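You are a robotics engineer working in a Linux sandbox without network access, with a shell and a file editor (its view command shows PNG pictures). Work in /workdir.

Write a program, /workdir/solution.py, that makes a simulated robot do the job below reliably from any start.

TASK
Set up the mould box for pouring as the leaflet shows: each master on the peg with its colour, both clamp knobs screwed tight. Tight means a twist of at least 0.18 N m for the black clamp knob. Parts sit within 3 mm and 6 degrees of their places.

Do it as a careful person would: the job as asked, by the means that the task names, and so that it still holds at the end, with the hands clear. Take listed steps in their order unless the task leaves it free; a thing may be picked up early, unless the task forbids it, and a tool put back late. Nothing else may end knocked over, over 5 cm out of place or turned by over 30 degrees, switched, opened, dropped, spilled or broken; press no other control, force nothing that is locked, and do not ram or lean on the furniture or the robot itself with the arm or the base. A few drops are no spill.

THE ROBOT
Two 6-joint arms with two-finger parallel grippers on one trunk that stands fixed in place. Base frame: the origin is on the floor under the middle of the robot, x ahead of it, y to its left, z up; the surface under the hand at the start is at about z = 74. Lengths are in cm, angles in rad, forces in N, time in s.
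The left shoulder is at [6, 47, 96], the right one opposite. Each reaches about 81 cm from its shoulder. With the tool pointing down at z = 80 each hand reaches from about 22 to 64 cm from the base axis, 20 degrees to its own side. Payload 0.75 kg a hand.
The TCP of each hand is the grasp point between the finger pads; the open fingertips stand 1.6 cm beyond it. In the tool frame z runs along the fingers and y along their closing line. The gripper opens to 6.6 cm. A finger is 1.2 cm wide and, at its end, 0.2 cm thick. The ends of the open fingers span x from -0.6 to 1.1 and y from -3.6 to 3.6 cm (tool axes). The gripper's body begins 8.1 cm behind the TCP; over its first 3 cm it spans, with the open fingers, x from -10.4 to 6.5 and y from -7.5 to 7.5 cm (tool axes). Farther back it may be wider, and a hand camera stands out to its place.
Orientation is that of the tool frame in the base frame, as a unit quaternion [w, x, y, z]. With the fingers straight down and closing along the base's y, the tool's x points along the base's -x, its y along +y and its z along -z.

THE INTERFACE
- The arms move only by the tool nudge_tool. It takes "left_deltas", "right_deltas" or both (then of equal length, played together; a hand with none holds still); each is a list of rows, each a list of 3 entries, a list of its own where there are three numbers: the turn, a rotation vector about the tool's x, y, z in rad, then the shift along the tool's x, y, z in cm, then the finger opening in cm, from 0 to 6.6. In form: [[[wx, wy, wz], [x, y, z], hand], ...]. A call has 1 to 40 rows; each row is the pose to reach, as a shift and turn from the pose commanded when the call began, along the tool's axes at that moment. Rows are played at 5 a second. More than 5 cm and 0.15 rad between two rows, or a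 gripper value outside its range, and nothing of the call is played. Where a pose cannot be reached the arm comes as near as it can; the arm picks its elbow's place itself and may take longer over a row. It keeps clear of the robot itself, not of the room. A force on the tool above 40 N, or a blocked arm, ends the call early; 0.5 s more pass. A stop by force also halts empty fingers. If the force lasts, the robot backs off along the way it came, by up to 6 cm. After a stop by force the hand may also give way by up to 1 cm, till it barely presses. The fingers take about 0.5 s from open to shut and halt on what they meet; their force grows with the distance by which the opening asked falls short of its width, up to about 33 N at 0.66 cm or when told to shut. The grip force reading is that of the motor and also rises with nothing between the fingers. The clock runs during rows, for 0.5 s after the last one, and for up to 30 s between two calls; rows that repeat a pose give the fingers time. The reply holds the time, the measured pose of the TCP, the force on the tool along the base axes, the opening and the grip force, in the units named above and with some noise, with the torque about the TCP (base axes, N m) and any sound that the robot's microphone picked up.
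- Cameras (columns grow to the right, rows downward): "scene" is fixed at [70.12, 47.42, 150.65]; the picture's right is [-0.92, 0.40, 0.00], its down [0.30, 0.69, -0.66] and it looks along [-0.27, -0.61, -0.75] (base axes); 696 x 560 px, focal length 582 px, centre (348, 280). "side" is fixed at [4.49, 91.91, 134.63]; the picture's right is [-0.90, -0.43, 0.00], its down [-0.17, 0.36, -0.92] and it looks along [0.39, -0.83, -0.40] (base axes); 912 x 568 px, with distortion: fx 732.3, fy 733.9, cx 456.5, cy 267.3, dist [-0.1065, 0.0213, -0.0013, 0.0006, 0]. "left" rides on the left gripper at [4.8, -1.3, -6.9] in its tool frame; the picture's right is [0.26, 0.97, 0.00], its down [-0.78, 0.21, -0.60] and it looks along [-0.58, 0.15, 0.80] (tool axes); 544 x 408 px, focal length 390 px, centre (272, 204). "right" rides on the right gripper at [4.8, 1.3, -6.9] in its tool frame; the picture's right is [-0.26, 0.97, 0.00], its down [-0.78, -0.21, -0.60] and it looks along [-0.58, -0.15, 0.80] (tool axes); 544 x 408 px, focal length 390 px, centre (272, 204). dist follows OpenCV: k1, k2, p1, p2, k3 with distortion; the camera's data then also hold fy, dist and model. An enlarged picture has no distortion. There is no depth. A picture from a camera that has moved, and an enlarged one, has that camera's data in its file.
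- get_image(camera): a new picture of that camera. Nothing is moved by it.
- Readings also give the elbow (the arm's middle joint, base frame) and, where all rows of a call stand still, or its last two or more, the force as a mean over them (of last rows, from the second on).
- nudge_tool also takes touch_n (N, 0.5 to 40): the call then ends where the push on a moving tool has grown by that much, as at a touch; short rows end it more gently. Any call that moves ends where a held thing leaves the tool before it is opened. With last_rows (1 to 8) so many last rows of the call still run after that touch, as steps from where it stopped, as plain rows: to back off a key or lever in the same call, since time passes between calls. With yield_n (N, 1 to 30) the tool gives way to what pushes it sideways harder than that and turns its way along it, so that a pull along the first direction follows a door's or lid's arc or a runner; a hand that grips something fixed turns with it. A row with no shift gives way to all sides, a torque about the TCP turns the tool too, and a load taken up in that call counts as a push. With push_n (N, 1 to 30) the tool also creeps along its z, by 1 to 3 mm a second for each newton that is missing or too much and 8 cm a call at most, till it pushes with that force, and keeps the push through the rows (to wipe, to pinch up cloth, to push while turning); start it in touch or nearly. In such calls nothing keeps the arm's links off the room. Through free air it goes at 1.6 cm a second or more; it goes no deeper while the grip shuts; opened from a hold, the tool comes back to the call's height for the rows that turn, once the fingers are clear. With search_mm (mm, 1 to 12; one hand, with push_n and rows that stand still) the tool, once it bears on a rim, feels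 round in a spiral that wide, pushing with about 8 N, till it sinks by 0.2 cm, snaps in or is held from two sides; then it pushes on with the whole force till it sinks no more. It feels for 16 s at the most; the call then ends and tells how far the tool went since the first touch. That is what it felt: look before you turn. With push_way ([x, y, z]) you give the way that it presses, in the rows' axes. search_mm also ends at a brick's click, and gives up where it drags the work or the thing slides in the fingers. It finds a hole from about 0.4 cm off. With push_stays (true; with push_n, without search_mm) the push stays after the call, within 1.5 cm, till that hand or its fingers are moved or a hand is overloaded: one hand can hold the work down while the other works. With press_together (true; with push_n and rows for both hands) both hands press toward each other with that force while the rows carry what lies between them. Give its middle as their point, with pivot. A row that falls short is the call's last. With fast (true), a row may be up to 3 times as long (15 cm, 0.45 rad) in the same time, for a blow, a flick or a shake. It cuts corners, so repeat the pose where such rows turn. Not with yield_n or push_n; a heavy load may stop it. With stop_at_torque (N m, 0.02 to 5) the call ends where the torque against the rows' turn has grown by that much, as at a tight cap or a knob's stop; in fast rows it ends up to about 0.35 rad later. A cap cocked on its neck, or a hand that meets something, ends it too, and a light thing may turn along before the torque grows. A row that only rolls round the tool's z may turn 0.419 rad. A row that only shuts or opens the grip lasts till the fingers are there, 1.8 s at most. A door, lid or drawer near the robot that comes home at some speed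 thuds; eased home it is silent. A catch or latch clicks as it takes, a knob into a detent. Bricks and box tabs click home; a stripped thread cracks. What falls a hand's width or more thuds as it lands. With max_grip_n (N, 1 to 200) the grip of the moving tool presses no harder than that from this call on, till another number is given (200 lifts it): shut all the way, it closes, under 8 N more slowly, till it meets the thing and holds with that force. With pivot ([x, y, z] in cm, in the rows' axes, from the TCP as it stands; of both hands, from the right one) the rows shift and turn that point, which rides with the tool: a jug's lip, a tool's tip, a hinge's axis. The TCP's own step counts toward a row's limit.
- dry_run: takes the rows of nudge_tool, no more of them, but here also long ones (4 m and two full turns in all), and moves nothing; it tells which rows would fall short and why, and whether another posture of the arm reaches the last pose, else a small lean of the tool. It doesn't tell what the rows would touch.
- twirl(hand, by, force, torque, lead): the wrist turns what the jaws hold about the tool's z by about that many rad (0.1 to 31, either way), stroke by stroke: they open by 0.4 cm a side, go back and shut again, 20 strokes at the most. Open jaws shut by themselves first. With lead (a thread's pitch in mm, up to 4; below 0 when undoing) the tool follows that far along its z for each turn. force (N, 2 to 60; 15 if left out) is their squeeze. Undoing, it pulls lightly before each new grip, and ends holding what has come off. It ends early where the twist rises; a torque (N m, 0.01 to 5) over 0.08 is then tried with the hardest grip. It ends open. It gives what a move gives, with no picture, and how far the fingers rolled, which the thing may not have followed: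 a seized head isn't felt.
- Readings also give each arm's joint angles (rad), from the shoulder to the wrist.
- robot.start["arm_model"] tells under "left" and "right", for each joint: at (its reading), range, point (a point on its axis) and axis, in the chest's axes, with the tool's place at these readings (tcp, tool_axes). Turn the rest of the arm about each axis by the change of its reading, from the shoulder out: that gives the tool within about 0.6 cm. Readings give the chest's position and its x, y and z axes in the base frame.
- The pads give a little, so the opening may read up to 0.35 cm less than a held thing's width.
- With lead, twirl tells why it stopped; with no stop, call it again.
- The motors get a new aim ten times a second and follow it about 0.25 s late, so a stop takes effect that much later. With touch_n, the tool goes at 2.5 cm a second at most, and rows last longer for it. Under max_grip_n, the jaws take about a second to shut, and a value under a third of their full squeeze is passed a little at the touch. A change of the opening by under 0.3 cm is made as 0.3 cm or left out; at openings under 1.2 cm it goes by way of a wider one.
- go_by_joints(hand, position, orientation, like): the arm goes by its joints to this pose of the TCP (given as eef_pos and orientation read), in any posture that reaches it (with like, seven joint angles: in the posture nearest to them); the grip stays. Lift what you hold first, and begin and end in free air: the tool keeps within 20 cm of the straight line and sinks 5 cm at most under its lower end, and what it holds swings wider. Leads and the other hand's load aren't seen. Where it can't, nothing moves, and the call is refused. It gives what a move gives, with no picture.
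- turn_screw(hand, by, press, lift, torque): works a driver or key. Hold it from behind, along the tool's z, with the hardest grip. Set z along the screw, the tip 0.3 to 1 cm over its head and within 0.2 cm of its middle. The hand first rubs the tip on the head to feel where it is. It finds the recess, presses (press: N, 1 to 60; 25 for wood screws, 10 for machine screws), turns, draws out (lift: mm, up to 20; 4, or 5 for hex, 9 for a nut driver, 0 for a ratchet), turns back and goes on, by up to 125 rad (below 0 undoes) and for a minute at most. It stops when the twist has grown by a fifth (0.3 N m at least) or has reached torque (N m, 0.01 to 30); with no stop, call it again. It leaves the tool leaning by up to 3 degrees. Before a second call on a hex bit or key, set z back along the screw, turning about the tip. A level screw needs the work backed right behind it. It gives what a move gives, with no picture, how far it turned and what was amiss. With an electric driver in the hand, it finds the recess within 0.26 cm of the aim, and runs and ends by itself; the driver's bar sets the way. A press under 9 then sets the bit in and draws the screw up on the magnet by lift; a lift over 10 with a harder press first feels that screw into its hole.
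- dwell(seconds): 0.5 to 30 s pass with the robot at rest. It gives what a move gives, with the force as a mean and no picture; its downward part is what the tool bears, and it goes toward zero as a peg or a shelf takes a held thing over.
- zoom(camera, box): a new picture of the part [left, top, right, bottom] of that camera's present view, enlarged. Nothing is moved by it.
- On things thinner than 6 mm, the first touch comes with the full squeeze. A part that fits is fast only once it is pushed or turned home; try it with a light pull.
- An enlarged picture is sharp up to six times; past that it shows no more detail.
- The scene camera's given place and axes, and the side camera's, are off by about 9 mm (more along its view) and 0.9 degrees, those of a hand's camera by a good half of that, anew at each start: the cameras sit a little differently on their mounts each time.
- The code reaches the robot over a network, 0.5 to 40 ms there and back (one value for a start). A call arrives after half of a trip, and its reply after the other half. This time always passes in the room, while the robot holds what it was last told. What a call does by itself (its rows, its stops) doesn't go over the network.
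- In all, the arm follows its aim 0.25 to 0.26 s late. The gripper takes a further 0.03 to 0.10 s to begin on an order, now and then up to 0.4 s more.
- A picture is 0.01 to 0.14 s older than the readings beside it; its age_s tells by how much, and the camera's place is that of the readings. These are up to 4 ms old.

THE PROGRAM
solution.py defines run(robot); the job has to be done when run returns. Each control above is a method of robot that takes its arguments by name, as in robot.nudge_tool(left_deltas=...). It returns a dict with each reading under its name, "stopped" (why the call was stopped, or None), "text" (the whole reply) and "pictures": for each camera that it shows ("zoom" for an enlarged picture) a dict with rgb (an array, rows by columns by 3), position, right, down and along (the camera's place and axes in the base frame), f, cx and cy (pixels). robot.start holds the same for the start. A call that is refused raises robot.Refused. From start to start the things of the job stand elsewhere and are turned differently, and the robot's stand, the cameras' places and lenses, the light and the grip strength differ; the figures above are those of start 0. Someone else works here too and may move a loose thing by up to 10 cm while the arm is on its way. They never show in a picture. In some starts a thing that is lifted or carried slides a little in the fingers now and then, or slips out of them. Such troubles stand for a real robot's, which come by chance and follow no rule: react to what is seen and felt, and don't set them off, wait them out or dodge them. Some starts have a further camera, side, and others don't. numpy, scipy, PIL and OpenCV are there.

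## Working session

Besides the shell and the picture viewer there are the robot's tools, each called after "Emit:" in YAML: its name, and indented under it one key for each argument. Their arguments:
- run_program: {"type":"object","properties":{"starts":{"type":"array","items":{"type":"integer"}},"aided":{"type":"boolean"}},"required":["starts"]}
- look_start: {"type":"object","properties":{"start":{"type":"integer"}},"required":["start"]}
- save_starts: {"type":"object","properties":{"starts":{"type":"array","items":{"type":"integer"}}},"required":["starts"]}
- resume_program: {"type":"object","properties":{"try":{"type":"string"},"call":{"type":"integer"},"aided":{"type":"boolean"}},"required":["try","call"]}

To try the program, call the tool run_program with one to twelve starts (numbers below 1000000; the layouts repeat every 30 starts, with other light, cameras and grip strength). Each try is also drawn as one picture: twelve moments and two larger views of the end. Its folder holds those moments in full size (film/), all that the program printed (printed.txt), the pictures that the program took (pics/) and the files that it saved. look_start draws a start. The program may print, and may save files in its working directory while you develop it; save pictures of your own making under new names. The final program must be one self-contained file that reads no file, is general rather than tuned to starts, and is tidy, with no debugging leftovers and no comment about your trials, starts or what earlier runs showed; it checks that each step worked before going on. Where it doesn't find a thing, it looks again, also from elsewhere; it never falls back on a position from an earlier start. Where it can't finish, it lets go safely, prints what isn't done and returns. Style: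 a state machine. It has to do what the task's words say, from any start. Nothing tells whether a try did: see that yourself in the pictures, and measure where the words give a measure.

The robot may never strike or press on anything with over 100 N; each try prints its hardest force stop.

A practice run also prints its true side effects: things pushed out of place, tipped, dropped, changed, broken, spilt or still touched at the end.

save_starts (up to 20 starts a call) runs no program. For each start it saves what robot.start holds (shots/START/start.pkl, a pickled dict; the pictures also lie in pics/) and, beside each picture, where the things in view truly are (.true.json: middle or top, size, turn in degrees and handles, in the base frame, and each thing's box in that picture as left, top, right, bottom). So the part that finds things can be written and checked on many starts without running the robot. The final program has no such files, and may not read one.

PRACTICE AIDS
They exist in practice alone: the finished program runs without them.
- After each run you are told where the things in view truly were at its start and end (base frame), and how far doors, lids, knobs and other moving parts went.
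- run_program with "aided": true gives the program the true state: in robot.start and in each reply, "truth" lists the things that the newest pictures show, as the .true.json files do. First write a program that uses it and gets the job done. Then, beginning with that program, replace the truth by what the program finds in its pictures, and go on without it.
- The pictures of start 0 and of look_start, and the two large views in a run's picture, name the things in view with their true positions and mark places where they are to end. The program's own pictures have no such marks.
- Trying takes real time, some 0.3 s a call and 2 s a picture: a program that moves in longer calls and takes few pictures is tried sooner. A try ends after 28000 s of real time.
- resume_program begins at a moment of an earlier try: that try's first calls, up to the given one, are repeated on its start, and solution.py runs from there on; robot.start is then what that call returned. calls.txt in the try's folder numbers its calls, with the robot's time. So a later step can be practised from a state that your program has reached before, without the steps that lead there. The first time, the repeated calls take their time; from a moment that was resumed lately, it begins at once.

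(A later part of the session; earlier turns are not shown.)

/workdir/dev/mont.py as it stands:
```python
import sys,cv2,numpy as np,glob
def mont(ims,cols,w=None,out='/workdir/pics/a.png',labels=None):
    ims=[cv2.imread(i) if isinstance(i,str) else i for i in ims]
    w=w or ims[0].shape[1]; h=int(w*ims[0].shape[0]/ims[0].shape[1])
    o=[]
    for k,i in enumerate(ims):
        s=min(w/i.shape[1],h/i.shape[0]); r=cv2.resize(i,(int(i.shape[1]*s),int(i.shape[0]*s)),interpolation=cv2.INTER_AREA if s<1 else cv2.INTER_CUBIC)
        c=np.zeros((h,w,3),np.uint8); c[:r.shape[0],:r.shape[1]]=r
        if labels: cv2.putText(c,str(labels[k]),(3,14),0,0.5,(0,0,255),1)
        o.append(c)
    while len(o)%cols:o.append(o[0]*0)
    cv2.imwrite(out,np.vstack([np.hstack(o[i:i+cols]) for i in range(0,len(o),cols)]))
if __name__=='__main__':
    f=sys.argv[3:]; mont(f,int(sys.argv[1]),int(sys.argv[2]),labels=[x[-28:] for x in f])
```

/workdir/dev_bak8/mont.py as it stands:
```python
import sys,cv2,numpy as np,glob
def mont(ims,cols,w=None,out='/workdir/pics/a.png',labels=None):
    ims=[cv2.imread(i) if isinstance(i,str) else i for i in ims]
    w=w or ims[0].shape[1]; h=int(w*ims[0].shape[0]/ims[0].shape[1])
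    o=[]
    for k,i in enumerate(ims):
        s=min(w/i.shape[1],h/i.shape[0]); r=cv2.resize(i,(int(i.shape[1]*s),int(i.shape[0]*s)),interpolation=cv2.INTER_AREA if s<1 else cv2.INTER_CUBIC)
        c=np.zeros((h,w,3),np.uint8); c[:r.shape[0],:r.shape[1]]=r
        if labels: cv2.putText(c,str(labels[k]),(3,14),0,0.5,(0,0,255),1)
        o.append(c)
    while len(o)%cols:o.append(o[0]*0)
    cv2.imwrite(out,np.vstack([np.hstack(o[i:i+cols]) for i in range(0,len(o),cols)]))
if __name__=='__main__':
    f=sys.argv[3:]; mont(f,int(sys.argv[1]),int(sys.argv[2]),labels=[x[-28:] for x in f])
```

```bash
cd /workdir; cat > la <<'E'
#!/bin/bash
# la RUN PATTERN before after [grep -v]
t=$(grep "$2" /workdir/runs/$1*/log.txt | sed -n ${N:-1}p | awk '{print int($1)}')
W=${W:-165} /workdir/l $1 $((t-$3)) $((t+$4)) "${5:-trim\|convincing\|[0-9] base \|near base}"
E
chmod +x la; ./la 035_start68 "not home" 50 3 | head -36; echo; ./la 035_start63 "cup is not to be seen in the hand" 30 50 | head -44
```

```text
 370.4 STOPPED nudge_tool stopped in row 14 (left hand): the arm was blocked (hand on the other arm); the commanded pose is now the measured one
 370.4 SETBACK stopped in row 14 (left hand): the arm was blocked (hand on the other arm); the commanded pose is now the measured one
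 370.4 == recover call 301 cpu 64 v113
 379.1 == bring_base call 303 cpu 64 v113
 379.1 == resume call 303 cpu 64 v113
 379.1 == carry call 303 cpu 64 v113
 379.1 seat [-6.04 0. 0. 0. 0. 90.] 1.5
 379.1 watch [1.46 1.38 1.39 1.36 1.76 1.44 1.25 1.25]
 387.8 == insert call 306 cpu 65 v114
 389.2 measure short wall [0.95 0.97] [0.03 -0.02 0.13 -0.11 -0.29 -0.32] [-0.03 0. 0.05]
 389.2 SEEN [-0.09 -0.19 5.48 -0.65 -0.12 -0.37] depth [-1.03 -1.04] true [-0.01 -0.1 5.2 0. 0. 179.]
 404.5 PECK short wall 0 [0. 0.] [0.09 -0.15 3.65 -0.92 -1.03 -0.08] -> [0.09 -0.15 3.65 -1.03 -1.08 -0.07] [-0.1, 0.1, -0.8]
 404.5 measure short wall [0.93 0.93] [0.02 -0.03 -0.02 -0.22 -0.1 0.03] [-0.01 -0. 0.01]
 404.5 SEEN [0.06 -0.03 3.55 -0.86 -0.88 0.09] depth [0.93 0.84] true [0.05 -0.02 3.5 -0. -0. -180.]
 404.5 == seat_part call 329 cpu 70 v120
 408.2 home [0.08 0.01 0.66 -0.3 -0.57 0.15] [0.6, -4.0, 2.4]
 409.1 measure short wall [0.6 0.54] [0. -0.01 0.01 -0.39 -0.14 0.08] [-0. -0. 0.]
 409.1 slid? [0.6 0.46] [-0.07 0.07 0.18 -0.35 -0.12 0.1]
 413.8 released 1.19
 415.3 == check call 335 cpu 74 v123
 415.3 measure short wall [0.74 0.48] [0.01 -0.06 0.06 -0.23 0.08 0.8] [-0.04 -0. 0.06]
 415.3 slid? [0.83 0.64] [0.29 -0.43 0.06 -6.4 -4.22 0.35]
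 415.3 slid? [0.83 0.67] [0.29 -0.44 0.04 -6.28 -4.12 0.3]
 415.3 CHECK short wall [-0.51 0.02 0.08 0.22 7.66 0.36] [0.49 -0.34] true [-0.06 -0.02 0. -0. -0. -180.]
 415.3 SETBACK the short wall is not home
 415.3 == recover call 338 cpu 78 v126

1019.0 PECK cup 0 [0. 0.] [0.15 0.07 1.58 0.63 -0.62 -0.12] -> [-0.25 0.15 0.66 0.01 0.17 -0.01] [-1.4, -2.2, 7.7]
1019.0 measure cup [0.82 0.84] [-0.1 -0.13 0.41 0.1 -0.06 -0.] [0.03 0.02 -0.11]
1019.0 SEEN [-0.19 0.1 0.94 0.15 0.5 0.03] depth [0.23 0.23] true [0.04 0.09 0.67 -0. -0. -97.]
1021.0 measure cup [0.84 0.61] [-0.02 -0.03 0.11 0.01 -0.12 -0.] [0.04 -0.01 -0.06]
1021.0 slid? [0.95 0.86] [0.11 0.13 0.25 3.54 -3.02 0.05]
1021.0 SEEN [0.2 -0.14 2.48 1.76 -4.05 -0.23] depth [-1.31 -1.31] true [0.27 -0.12 2.17 -0. -0. -97.]
1029.0 PECK cup 1 [0. 0.] [0.16 0.1 1.7 0.23 -0.41 -0.15] -> [-0.2 0.05 0.88 -0.5 0.72 -0.16] [-1.5, -2.3, 8.0]
1029.0 measure cup [0.81 0.72] [0.06 -0.06 0.16 -0.03 -0.12 0.01] [0.05 0.02 -0.18]
1029.0 slid? [0.77 0.8] [0.16 0.07 0.09 2. -1.8 0.02]
1029.0 SEEN [-0.19 0. 0.98 -0.68 0.67 -0.17] depth [0.19 0.19] true [-0.09 0.04 0.67 -0. -0. -99.]
1033.9 measure cup [0.89 0.59] [-0.01 0.1 0.43 0.05 -0.15 0.] [-0. -0.01 0.03]
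1033.9 slid? [0.9 0.58] [0.05 0.18 0.39 1.38 -1.2 -0.]
1033.9 SEEN [0.02 -0.02 3.08 -0.14 0.25 -0.37] depth [-1.91 -1.91] true [0.31 -0.03 2.87 -0. -0. -100.]
1041.3 PECK cup 2 [0. 0.16] [0.17 0.3 1.84 0.43 -0.44 -0.03] -> [-0.03 0.15 0.99 -0.18 0.34 -0.1] [-2.7, -5.5, 9.8]
1041.3 measure cup [0.66 0.61] [0.13 -0.02 0.22 0.02 -0.1 0.] [0.03 0.02 -0.11]
1041.3 slid? [0.81 0.56] [0.07 0.1 0.08 1.7 -1.31 -0.]
1041.3 SEEN [0.12 0.12 1.12 -0.2 0.32 -0.1] depth [0.05 0.05] true [0.26 0.1 0.77 -0. -0. -100.]
1045.3 SETBACK the cup is not to be seen in the hand
1045.3 == recover call 851 cpu 134 v241
1056.1 == bring_base call 855 cpu 135 v241
1056.1 == resume call 855 cpu 135 v241
1056.1 == revisit call 855 cpu 135 v241
1056.1 watch [0.92 0.91 0.88 0.92 0.84 0.91 0.87 0.87 0.88]
1065.5 == check call 857 cpu 135 v241
1065.5 measure cup [0.17 0.45] [-0.49 -0.18 -0.12 0.02 -0.04 -0.] [-0. 0. 0.]
1065.5 slid? [0.58 0.81] [0.27 0.07 0.47 12.89 -21.65 -0.53]
1065.5 slid? [0.87 0.84] [0.08 -0.04 0.7 13.21 -20.08 -0.21]
1065.5 CHECK cup [0.1 -0.09 0.59 4.23 -23.75 -0.22] [0.59 0.59] true [-0.49 -0.11 -0.53 -0. -0. -101.]
1065.5 SETBACK the cup is not home
1065.5 == recover call 860 cpu 139 v244
1077.8 == bring_base call 862 cpu 139 v244
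1077.8 == resume call 862 cpu 139 v244
1077.8 == survey call 862 cpu 139 v244
1077.8 == next_step call 862 cpu 139 v244
1077.8 == pick call 862 cpu 139 v244
1077.8 plan cup right tip [0. 0. 2.3] way [0. 0. -1.] lean 0.0 39.113
1081.5 see cup NOT
1081.5 == survey call 864 cpu 140 v245
```

```bash
cd /workdir; ls runs/035_start63/v2[23]*.jpg | xargs -n1 basename | tr '\n' ' '; python3 dev/mont.py 3 480 runs/035_start68/v12[45]*.jpg runs/035_start63/v22[1278]*.jpg runs/035_start63/v24[234]*.jpg
```

```text
v220_cup.jpg v221_held.jpg v222_base.jpg v223_base.jpg v224_near.jpg v225_far.jpg v226_base.jpg v227_near.jpg v228_far.jpg v229_base.jpg v230_near.jpg v231_far.jpg v232_base.jpg v233_near.jpg v234_far.jpg v235_base.jpg v236_near.jpg v237_far.jpg v238_base.jpg v239_near.jpg 
```

View /workdir/pics/a.png

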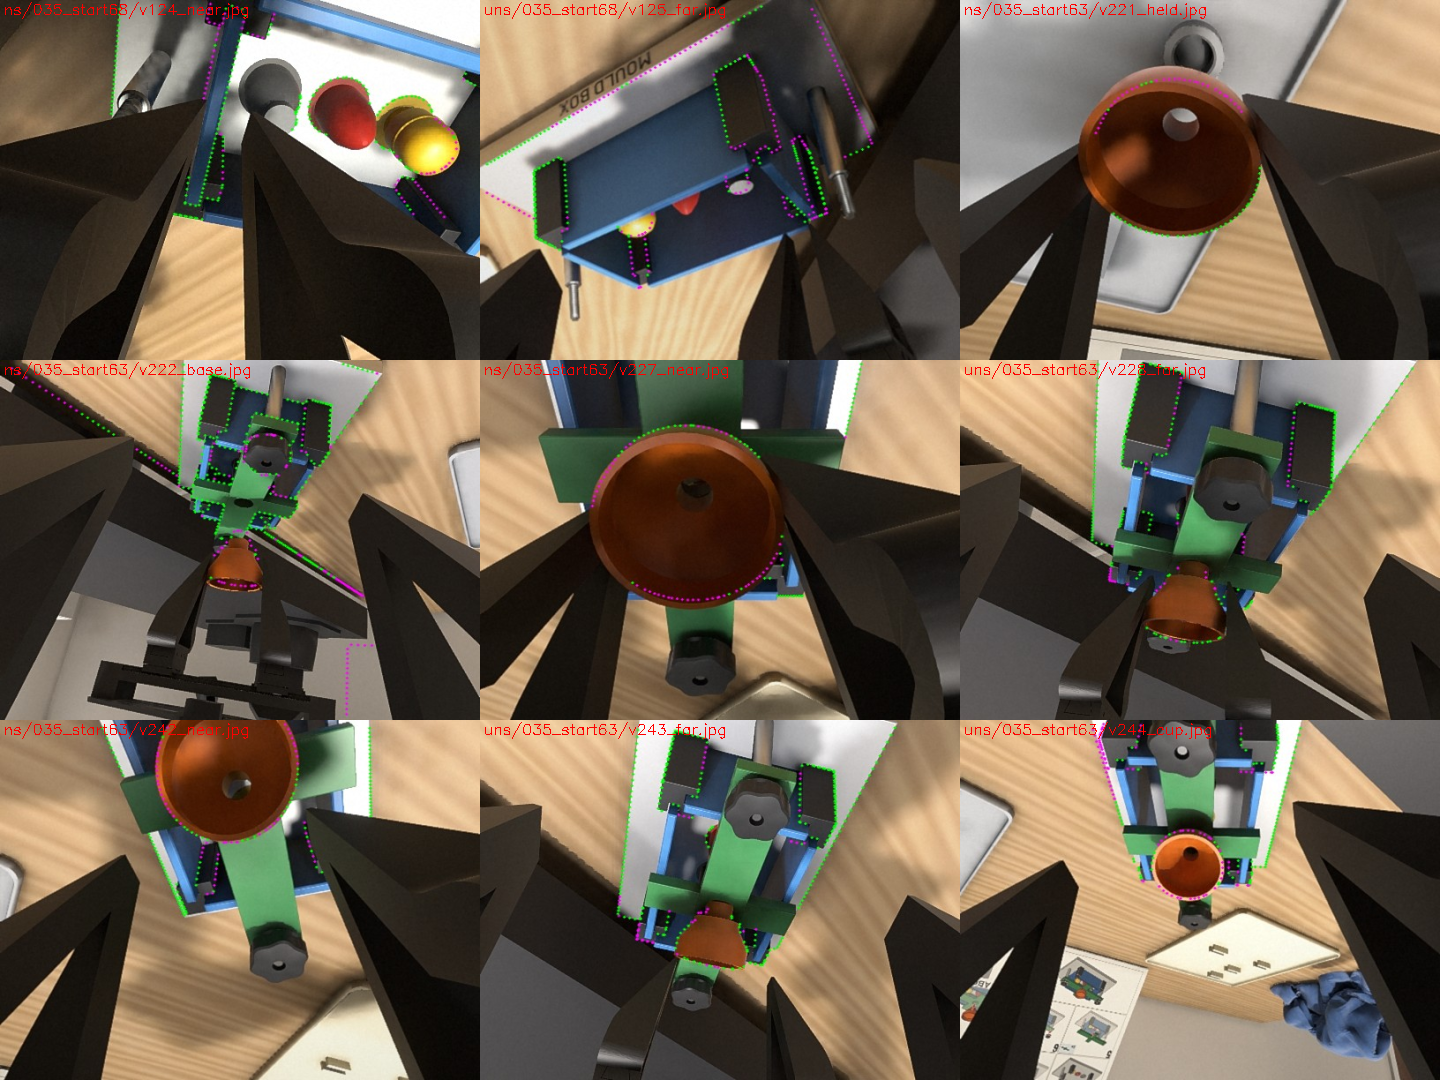

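```bash
cd /workdir; ./la 035_start65 "knob is not to be seen in its place" 22 14 | grep -v trace | head -30; echo; ./la 035_start66 "knob is not to be seen in its place" 6 14 | grep -v trace | head -20; echo;  ./la 035_start69 "cup is not to be seen in the hand" 50 1 | head -24
```

```text
 684.8 wrung 0.38 rod [0.18 -0.09 2.08] w 2.73 twist 0.019 roll 0.541 turned 38.678 true [0. -150.] [30.9 0.9 147.]
 696.7 wrung 0.37 rod [0.45 0. 2.23] w 2.73 twist 0.002 roll -1.038 turned 38.678 true [0. -151.] [30.8 0.9 147.]
 704.5 wrung 0.41 rod [0.62 -0. 2.09] w 2.73 twist 0.025 roll -2.564 turned 38.678 true [0. -151.] [30.8 0.9 147.]
 706.6 == check call 584 cpu 91 v166
 706.6 measure knob [0.39 0.65] [0.01 0.09 -0.04 0.01 -0.01 0.2] [0.01 -0.02 -0.08]
 706.6 slid? [0.44 0.7] [0.12 0.15 -0.06 2.81 -7.43 3.2]
 706.6 SETBACK the knob is not to be seen in its place
 706.6 == recover call 586 cpu 93 v169

 778.8 == check call 633 cpu 112 v180
 778.8 measure knob [0.39 1.] [-0.01 -0.05 0.09 -0.01 -0.01 0.17] [-0.04 0.01 0.06]
 778.8 slid? [0.39 1.] [-0.17 -0.14 0.21 -4.54 8.23 2.42]
 778.8 SETBACK the knob is not to be seen in its place
 778.8 == recover call 635 cpu 116 v183

1067.7 trace 39
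1068.6 wrung 0.39 rod [0.46 0.02 2.12] w 2.73 twist 0.076 roll -2.595 turned 41.092 true [0. 131.] [30.2 -2.1 -13.]
1070.8 == check call 831 cpu 178 v221
1070.8 measure knob [0.45 0.98] [-0.01 0.05 -0.06 -0.01 -0. 4.69] [0. -0.01 -0.06]
1070.8 slid? [0.52 0.98] [0.01 0.07 0.13 -0.29 0.11 7.01]
1070.8 CHECK knob [0.04 -0. -0.12 0.01 0.04 4.71] [-0.12 -0.12] true [0.09 -0.06 0. 0. 0. 131.]
1070.8 == tick_off call 834 cpu 180 v224
1070.8 == next_step call 834 cpu 180 v224
1070.8 == pick call 834 cpu 180 v224
1070.8 plan cup right tip [0. 0. 2.3] way [0. 0. -1.] lean 0.0 45.646
1080.8 see cup 0.841 63 [0.06 0.18 0.36 0.1 -0.2 -0.]
1082.9 see close cup 0.68 122 [-0.05 0. 0.36 0.23 -0.27 -0.]
1087.3 at grasp [-0.04 -0.05 -0.05 -0.02 0.03 0.] width 4.1
1089.8 in hand 4.1 0.652 115 [0.14 -0.15 0.05 0.16 0.19 -0.]
1089.8 == carry call 845 cpu 182 v227
1089.8 seat [0. 0. 4.83 0. 0. 60.] 0.0
1089.8 watch [0.86 0.82 0.79 0.79 0.76 0.76 0.75 0.75 0.75 0.75]
1096.9 == insert call 849 cpu 183 v228
1098.0 measure cup [0.96 0.81] [-0.35 -0.31 0.36 0.1 -0.17 -0.01] [0.01 -0. -0.02]
1098.0 SEEN [-0.28 0.07 2.57 0. -0.23 -0.37] depth [-1.4 -1.4] true [-0.21 0.08 2.47 0. 0. -83.]
1103.9 PECK cup 0 [0. 0.] [0.01 -0. 1.44 -0.14 0.19 0.09] -> [-0.15 -0.07 1.02 -0.32 0.83 -0.] [-0.9, -2.8, 5.2]
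1103.9 measure cup [0.94 0.9] [-0.02 -0.01 0.06 0.06 -0.12 -0.] [0.04 0.02 -0.12]
1103.9 SEEN [-0.12 -0.04 0.99 -0.53 0.64 -0.14] depth [0.18 0.18] true [-0.07 -0.07 0.57 0. 0. -83.]
1105.9 measure cup [0.95 0.9] [-0.03 -0.02 0.06 0.11 -0.17 0.01] [0.04 0.04 -0.19]
```

```bash
cd /workdir; ./la 035_start69 "cup is not to be seen in the hand" 26 1 | tail -12; python3 dev/mont.py 3 480 runs/035_start65/v16[78]*.jpg runs/035_start66/v181*.jpg runs/035_start69/v22[456]*.jpg runs/035_start69/v23[23]*.jpg runs/035_start69/v242*.jpg
```

```text
1103.9 PECK cup 0 [0. 0.] [0.01 -0. 1.44 -0.14 0.19 0.09] -> [-0.15 -0.07 1.02 -0.32 0.83 -0.] [-0.9, -2.8, 5.2]
1103.9 measure cup [0.94 0.9] [-0.02 -0.01 0.06 0.06 -0.12 -0.] [0.04 0.02 -0.12]
1103.9 SEEN [-0.12 -0.04 0.99 -0.53 0.64 -0.14] depth [0.18 0.18] true [-0.07 -0.07 0.57 0. 0. -83.]
1105.9 measure cup [0.95 0.9] [-0.03 -0.02 0.06 0.11 -0.17 0.01] [0.04 0.04 -0.19]
1105.9 SEEN [-0.06 -0.27 2.47 0.02 0.36 -0.21] depth [-1.3 -1.3] true [0.13 -0.29 2.47 0. 0. -83.]
1109.9 again [-0.11 -0.06 0.89 -0.33 0.59 0.03] [0.9, 0.8, 1.3]
1110.8 PECK cup 1 [0. 0.] [0.11 0.02 1.84 -0.22 -0.29 -0.02] -> [-0.18 -0.2 0.56 -0.49 0.87 -0.04] [-1.1, -4.6, 5.4]
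1110.8 measure cup [0.73 0.3] [0.01 -0. 0.32 0.05 -0.02 0.] [0. 0. -0.]
1110.8 slid? [0.68 0.48] [0.03 0.12 0.55 2.66 -1.37 0.03]
1110.8 slid? [0.74 0.53] [0.25 0.52 0.53 10.61 -5.47 0.1]
1110.8 SETBACK the cup is not to be seen in the hand
1110.8 == recover call 872 cpu 191 v240
```

View /workdir/pics/a.png

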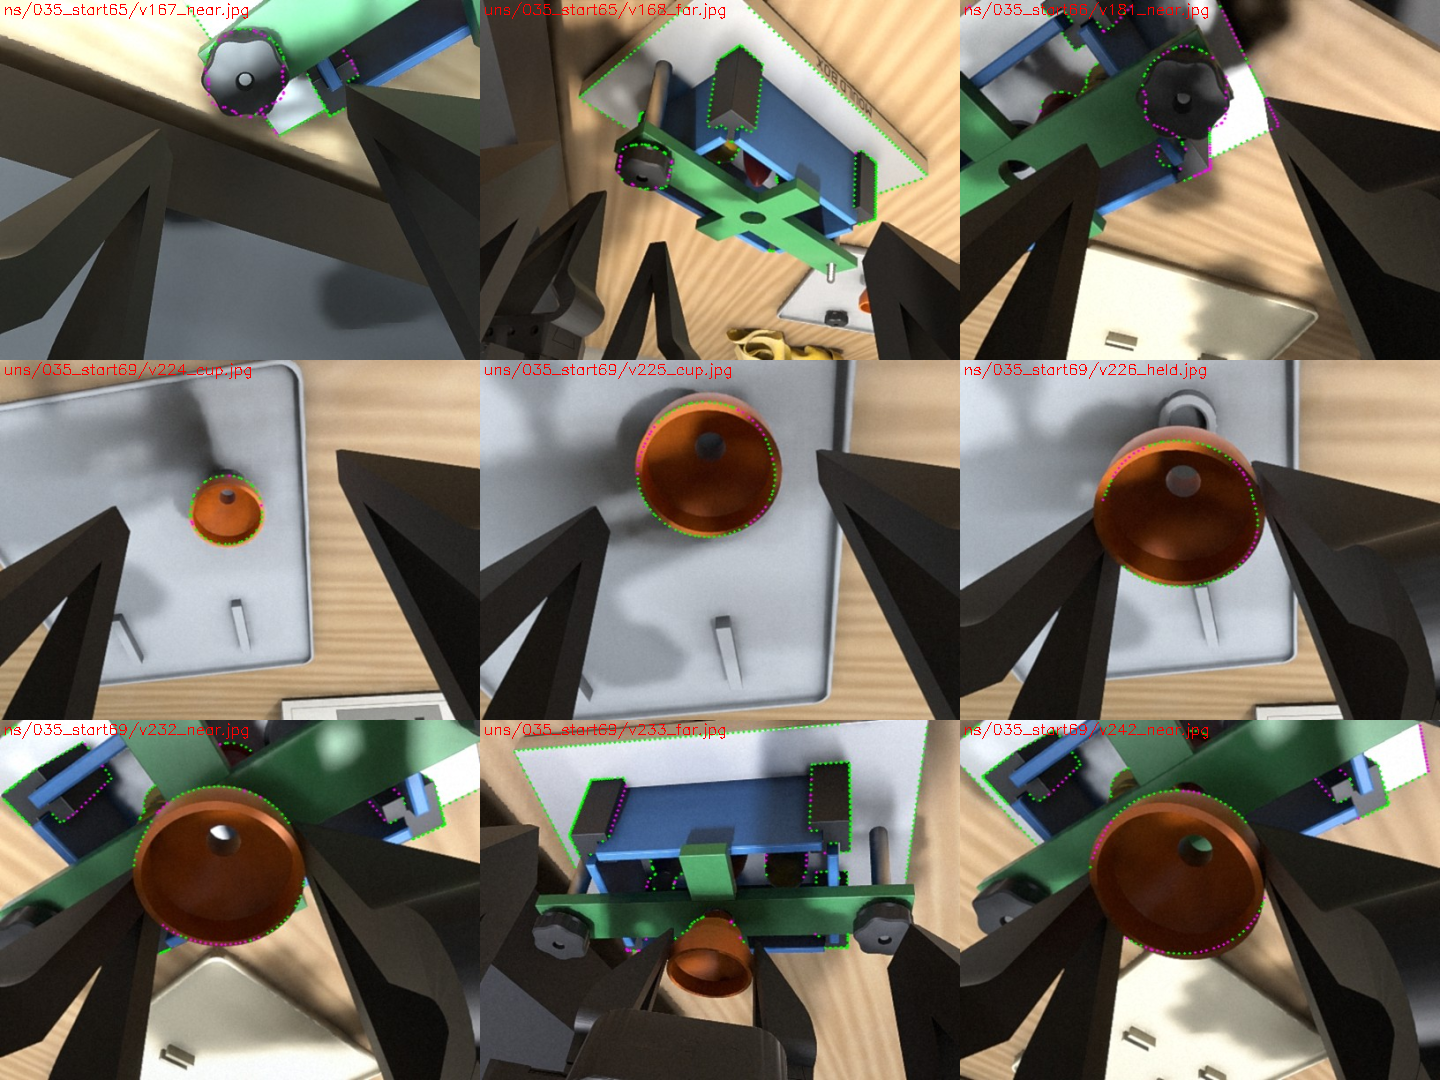

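```bash
cd /workdir; W=130 ./la 035_start68 "other arm" 16 0 | tail -7; echo; W=130 ./la 035_start64 "other arm" 16 0 | tail -6; echo; W=150 ./la 035_start66 "grey master is not" 16 45 | tail -32 | grep -v "== \(resume\|bring\|next\|survey\)"; echo; W=150 ./la 035_start64 "knob does not go" 40 0 | grep "PECK\|SEEN"
```

```text
 356.9 see close short wall 0.836 116 [0.05 0.07 -0.06 0.06 -1.25 0.03]
 360.0 at grasp [-0.05 0.04 -0.18 -0.1 -0.03 -0.32] width 0.39
 362.7 == carry call 298 cpu 64 v113
 362.7 seat [-6.04 0. 0. 0. 0. 90.] 1.5
 362.7 watch [1.46 1.38 1.39 1.36 1.76 1.44 1.25 1.25]

 280.8 see long wall 0.983 116 [0.08 -0.12 0.15 0.09 0.78 -0.15]
 282.8 see close long wall 0.921 178 [-0.04 0.12 0.03 -0.17 -0.49 0.24]
 286.5 at grasp [0.1 -0.12 0.08 -0.03 -0.14 -0.12] width 0.41
 289.0 == carry call 234 cpu 53 v84
 289.0 seat [0. -3.83 0. 0. 0. 0.] 0.0
 289.0 watch [4.75 3.67 2.08 1.72 1.44 1.28 1.17 1.16]

 130.2 == carry call 70 cpu 33 v20
 130.2 seat [-3.42 0. 0. -0. -0. -135.] 0.0
 130.2 watch [1.15 1.57 1.17 1.75 0.88 0.93 0.9 1.04 0.96 1.14]
 138.3 == insert call 74 cpu 34 v21
 140.0 measure grey master [1. 0.4] [0.03 -0.02 -0.04 0.01 0.05 0.] [0.01 -0.01 -0.04]
 140.0 slid? [1. 0.48] [0.04 -0.03 -0.05 0.03 0.1 0.]
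 140.0 SETBACK the grey master is not to be seen in the hand
 140.0 == recover call 77 cpu 36 v24
 152.1 == carry call 80 cpu 36 v24
 152.1 seat [-3.42 0. 0. -0. -0. -135.] 0.0
 152.1 watch [1.15 1.57 1.17 1.75 0.9 0.91 0.9 1.08 0.96 1.14]
 161.1 == insert call 83 cpu 37 v25
 162.8 measure grey master [0.96 0.97] [0.11 -0.07 -0.08 -0.05 0.07 0.01] [0.01 -0. -0.02]
 162.8 SEEN [0.24 0.25 1.9 0.57 0.28 0.02] depth [-0.98 -0.98] true [0.18 0.22 1.7 0. 0. -90.]
 171.8 PECK grey master 0 [0. 0.] [0. 0.01 1.09 0.08 0.14 0.33] -> [-0.02 0.03 0.36 0.37 0.26 0.34] [-0.7, 1.3, 1.8]
 171.8 measure grey master [1. 1.] [0.02 -0.02 -0.01 -0.11 0.07 -0.] [0. 0. -0.]
 171.8 SEEN [0.01 0.03 0.3 0.31 0.1 0.34] depth [0.62 0.62] true [-0.02 0.02 0.3 0. 0. -90.]
 171.8 == seat_part call 100 cpu 38 v31
 173.2 home [-0. -0. 0. 0.06 0.08 0.21] [-0.7, 2.1, 3.7]
 174.2 measure grey master [1. 0.88] [-0.01 0. 0. -0.08 0.05 -0.] [0. 0. -0.]
 175.8 released 4.61
 177.3 == check call 106 cpu 39 v34
 177.3 measure grey master [1. 0.95] [-0.01 -0. 0.07 -0.03 -0. -0.] [0.01 -0. -0.03]
 177.3 CHECK grey master [0. -0.01 0.04 -0.02 -0.01 -0.] [0.04 0.04] true [-0.02 0.02 0. 0. 0. -90.]
 177.3 == tick_off call 109 cpu 40 v37
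 177.3 == pick call 109 cpu 40 v37
 177.3 plan yellow master left tip [0. 0. 1.05] way [0. 0. -1.] lean 0.0 54.929
 182.2 see yellow master 1.0 43 [0.14 0.06 -0.16 0.07 -0.07 -0.]
 184.2 see close yellow master 0.924 79 [-0.02 0.02 -0. 0.03 0.06 0.]

 738.7 PECK knob 0 [0. 0.] [0.06 -0.08 1.99 -0.19 0.27 0.14] -> [0.08 -0.02 1.1 -0. 0.41 0.26] [-2.8, -4.3, 0.5]
 738.7 SEEN [-0.06 0.09 1.15 0.35 0.77 1.79] depth [0.25 0.25] true [-0.09 0.1 0.9 -0. -0. -119.]
 743.5 SEEN [0.07 -0.03 2.7 0.05 -0.03 -0.32] depth [-1.3 -1.3] true [-0.03 -0.12 2.9 -0. -0. -121.]
 751.9 PECK knob 1 [0. 0.] [0.02 -0.04 1.65 -0.75 -0.06 0.11] -> [0.08 -0.02 1.16 -0.49 -0.02 0.22] [-0.5, -0.3, 5.0]
 751.9 SEEN [0.08 -0.07 1.19 -0.63 -0.07 -0.21] depth [0.21 0.21] true [-0.02 0.03 1.1 -0. -0. -121.]
 754.7 SEEN [-0.13 -0.13 2.65 0.06 -0.08 -0.15] depth [-1.25 -1.25] true [-0.17 -0.11 2.7 -0. -0. -121.]
 761.2 PECK knob 2 [0. 0.13] [0.09 -0.09 2.21 -0.65 0.11 0.02] -> [0.04 0.11 1.21 0.05 0.32 -0.] [0.8, 0.8, 1.9]
 761.2 SEEN [0.04 0.15 1.14 0.02 0.36 -0.01] depth [0.26 0.26] true [-0.02 0.17 1. -0. -0. -121.]
 763.2 SEEN [-0.01 0.22 2.58 0.22 0.3 0.32] depth [-1.18 -1.18] true [-0.09 0.1 2.8 -0. -0. -121.]
```

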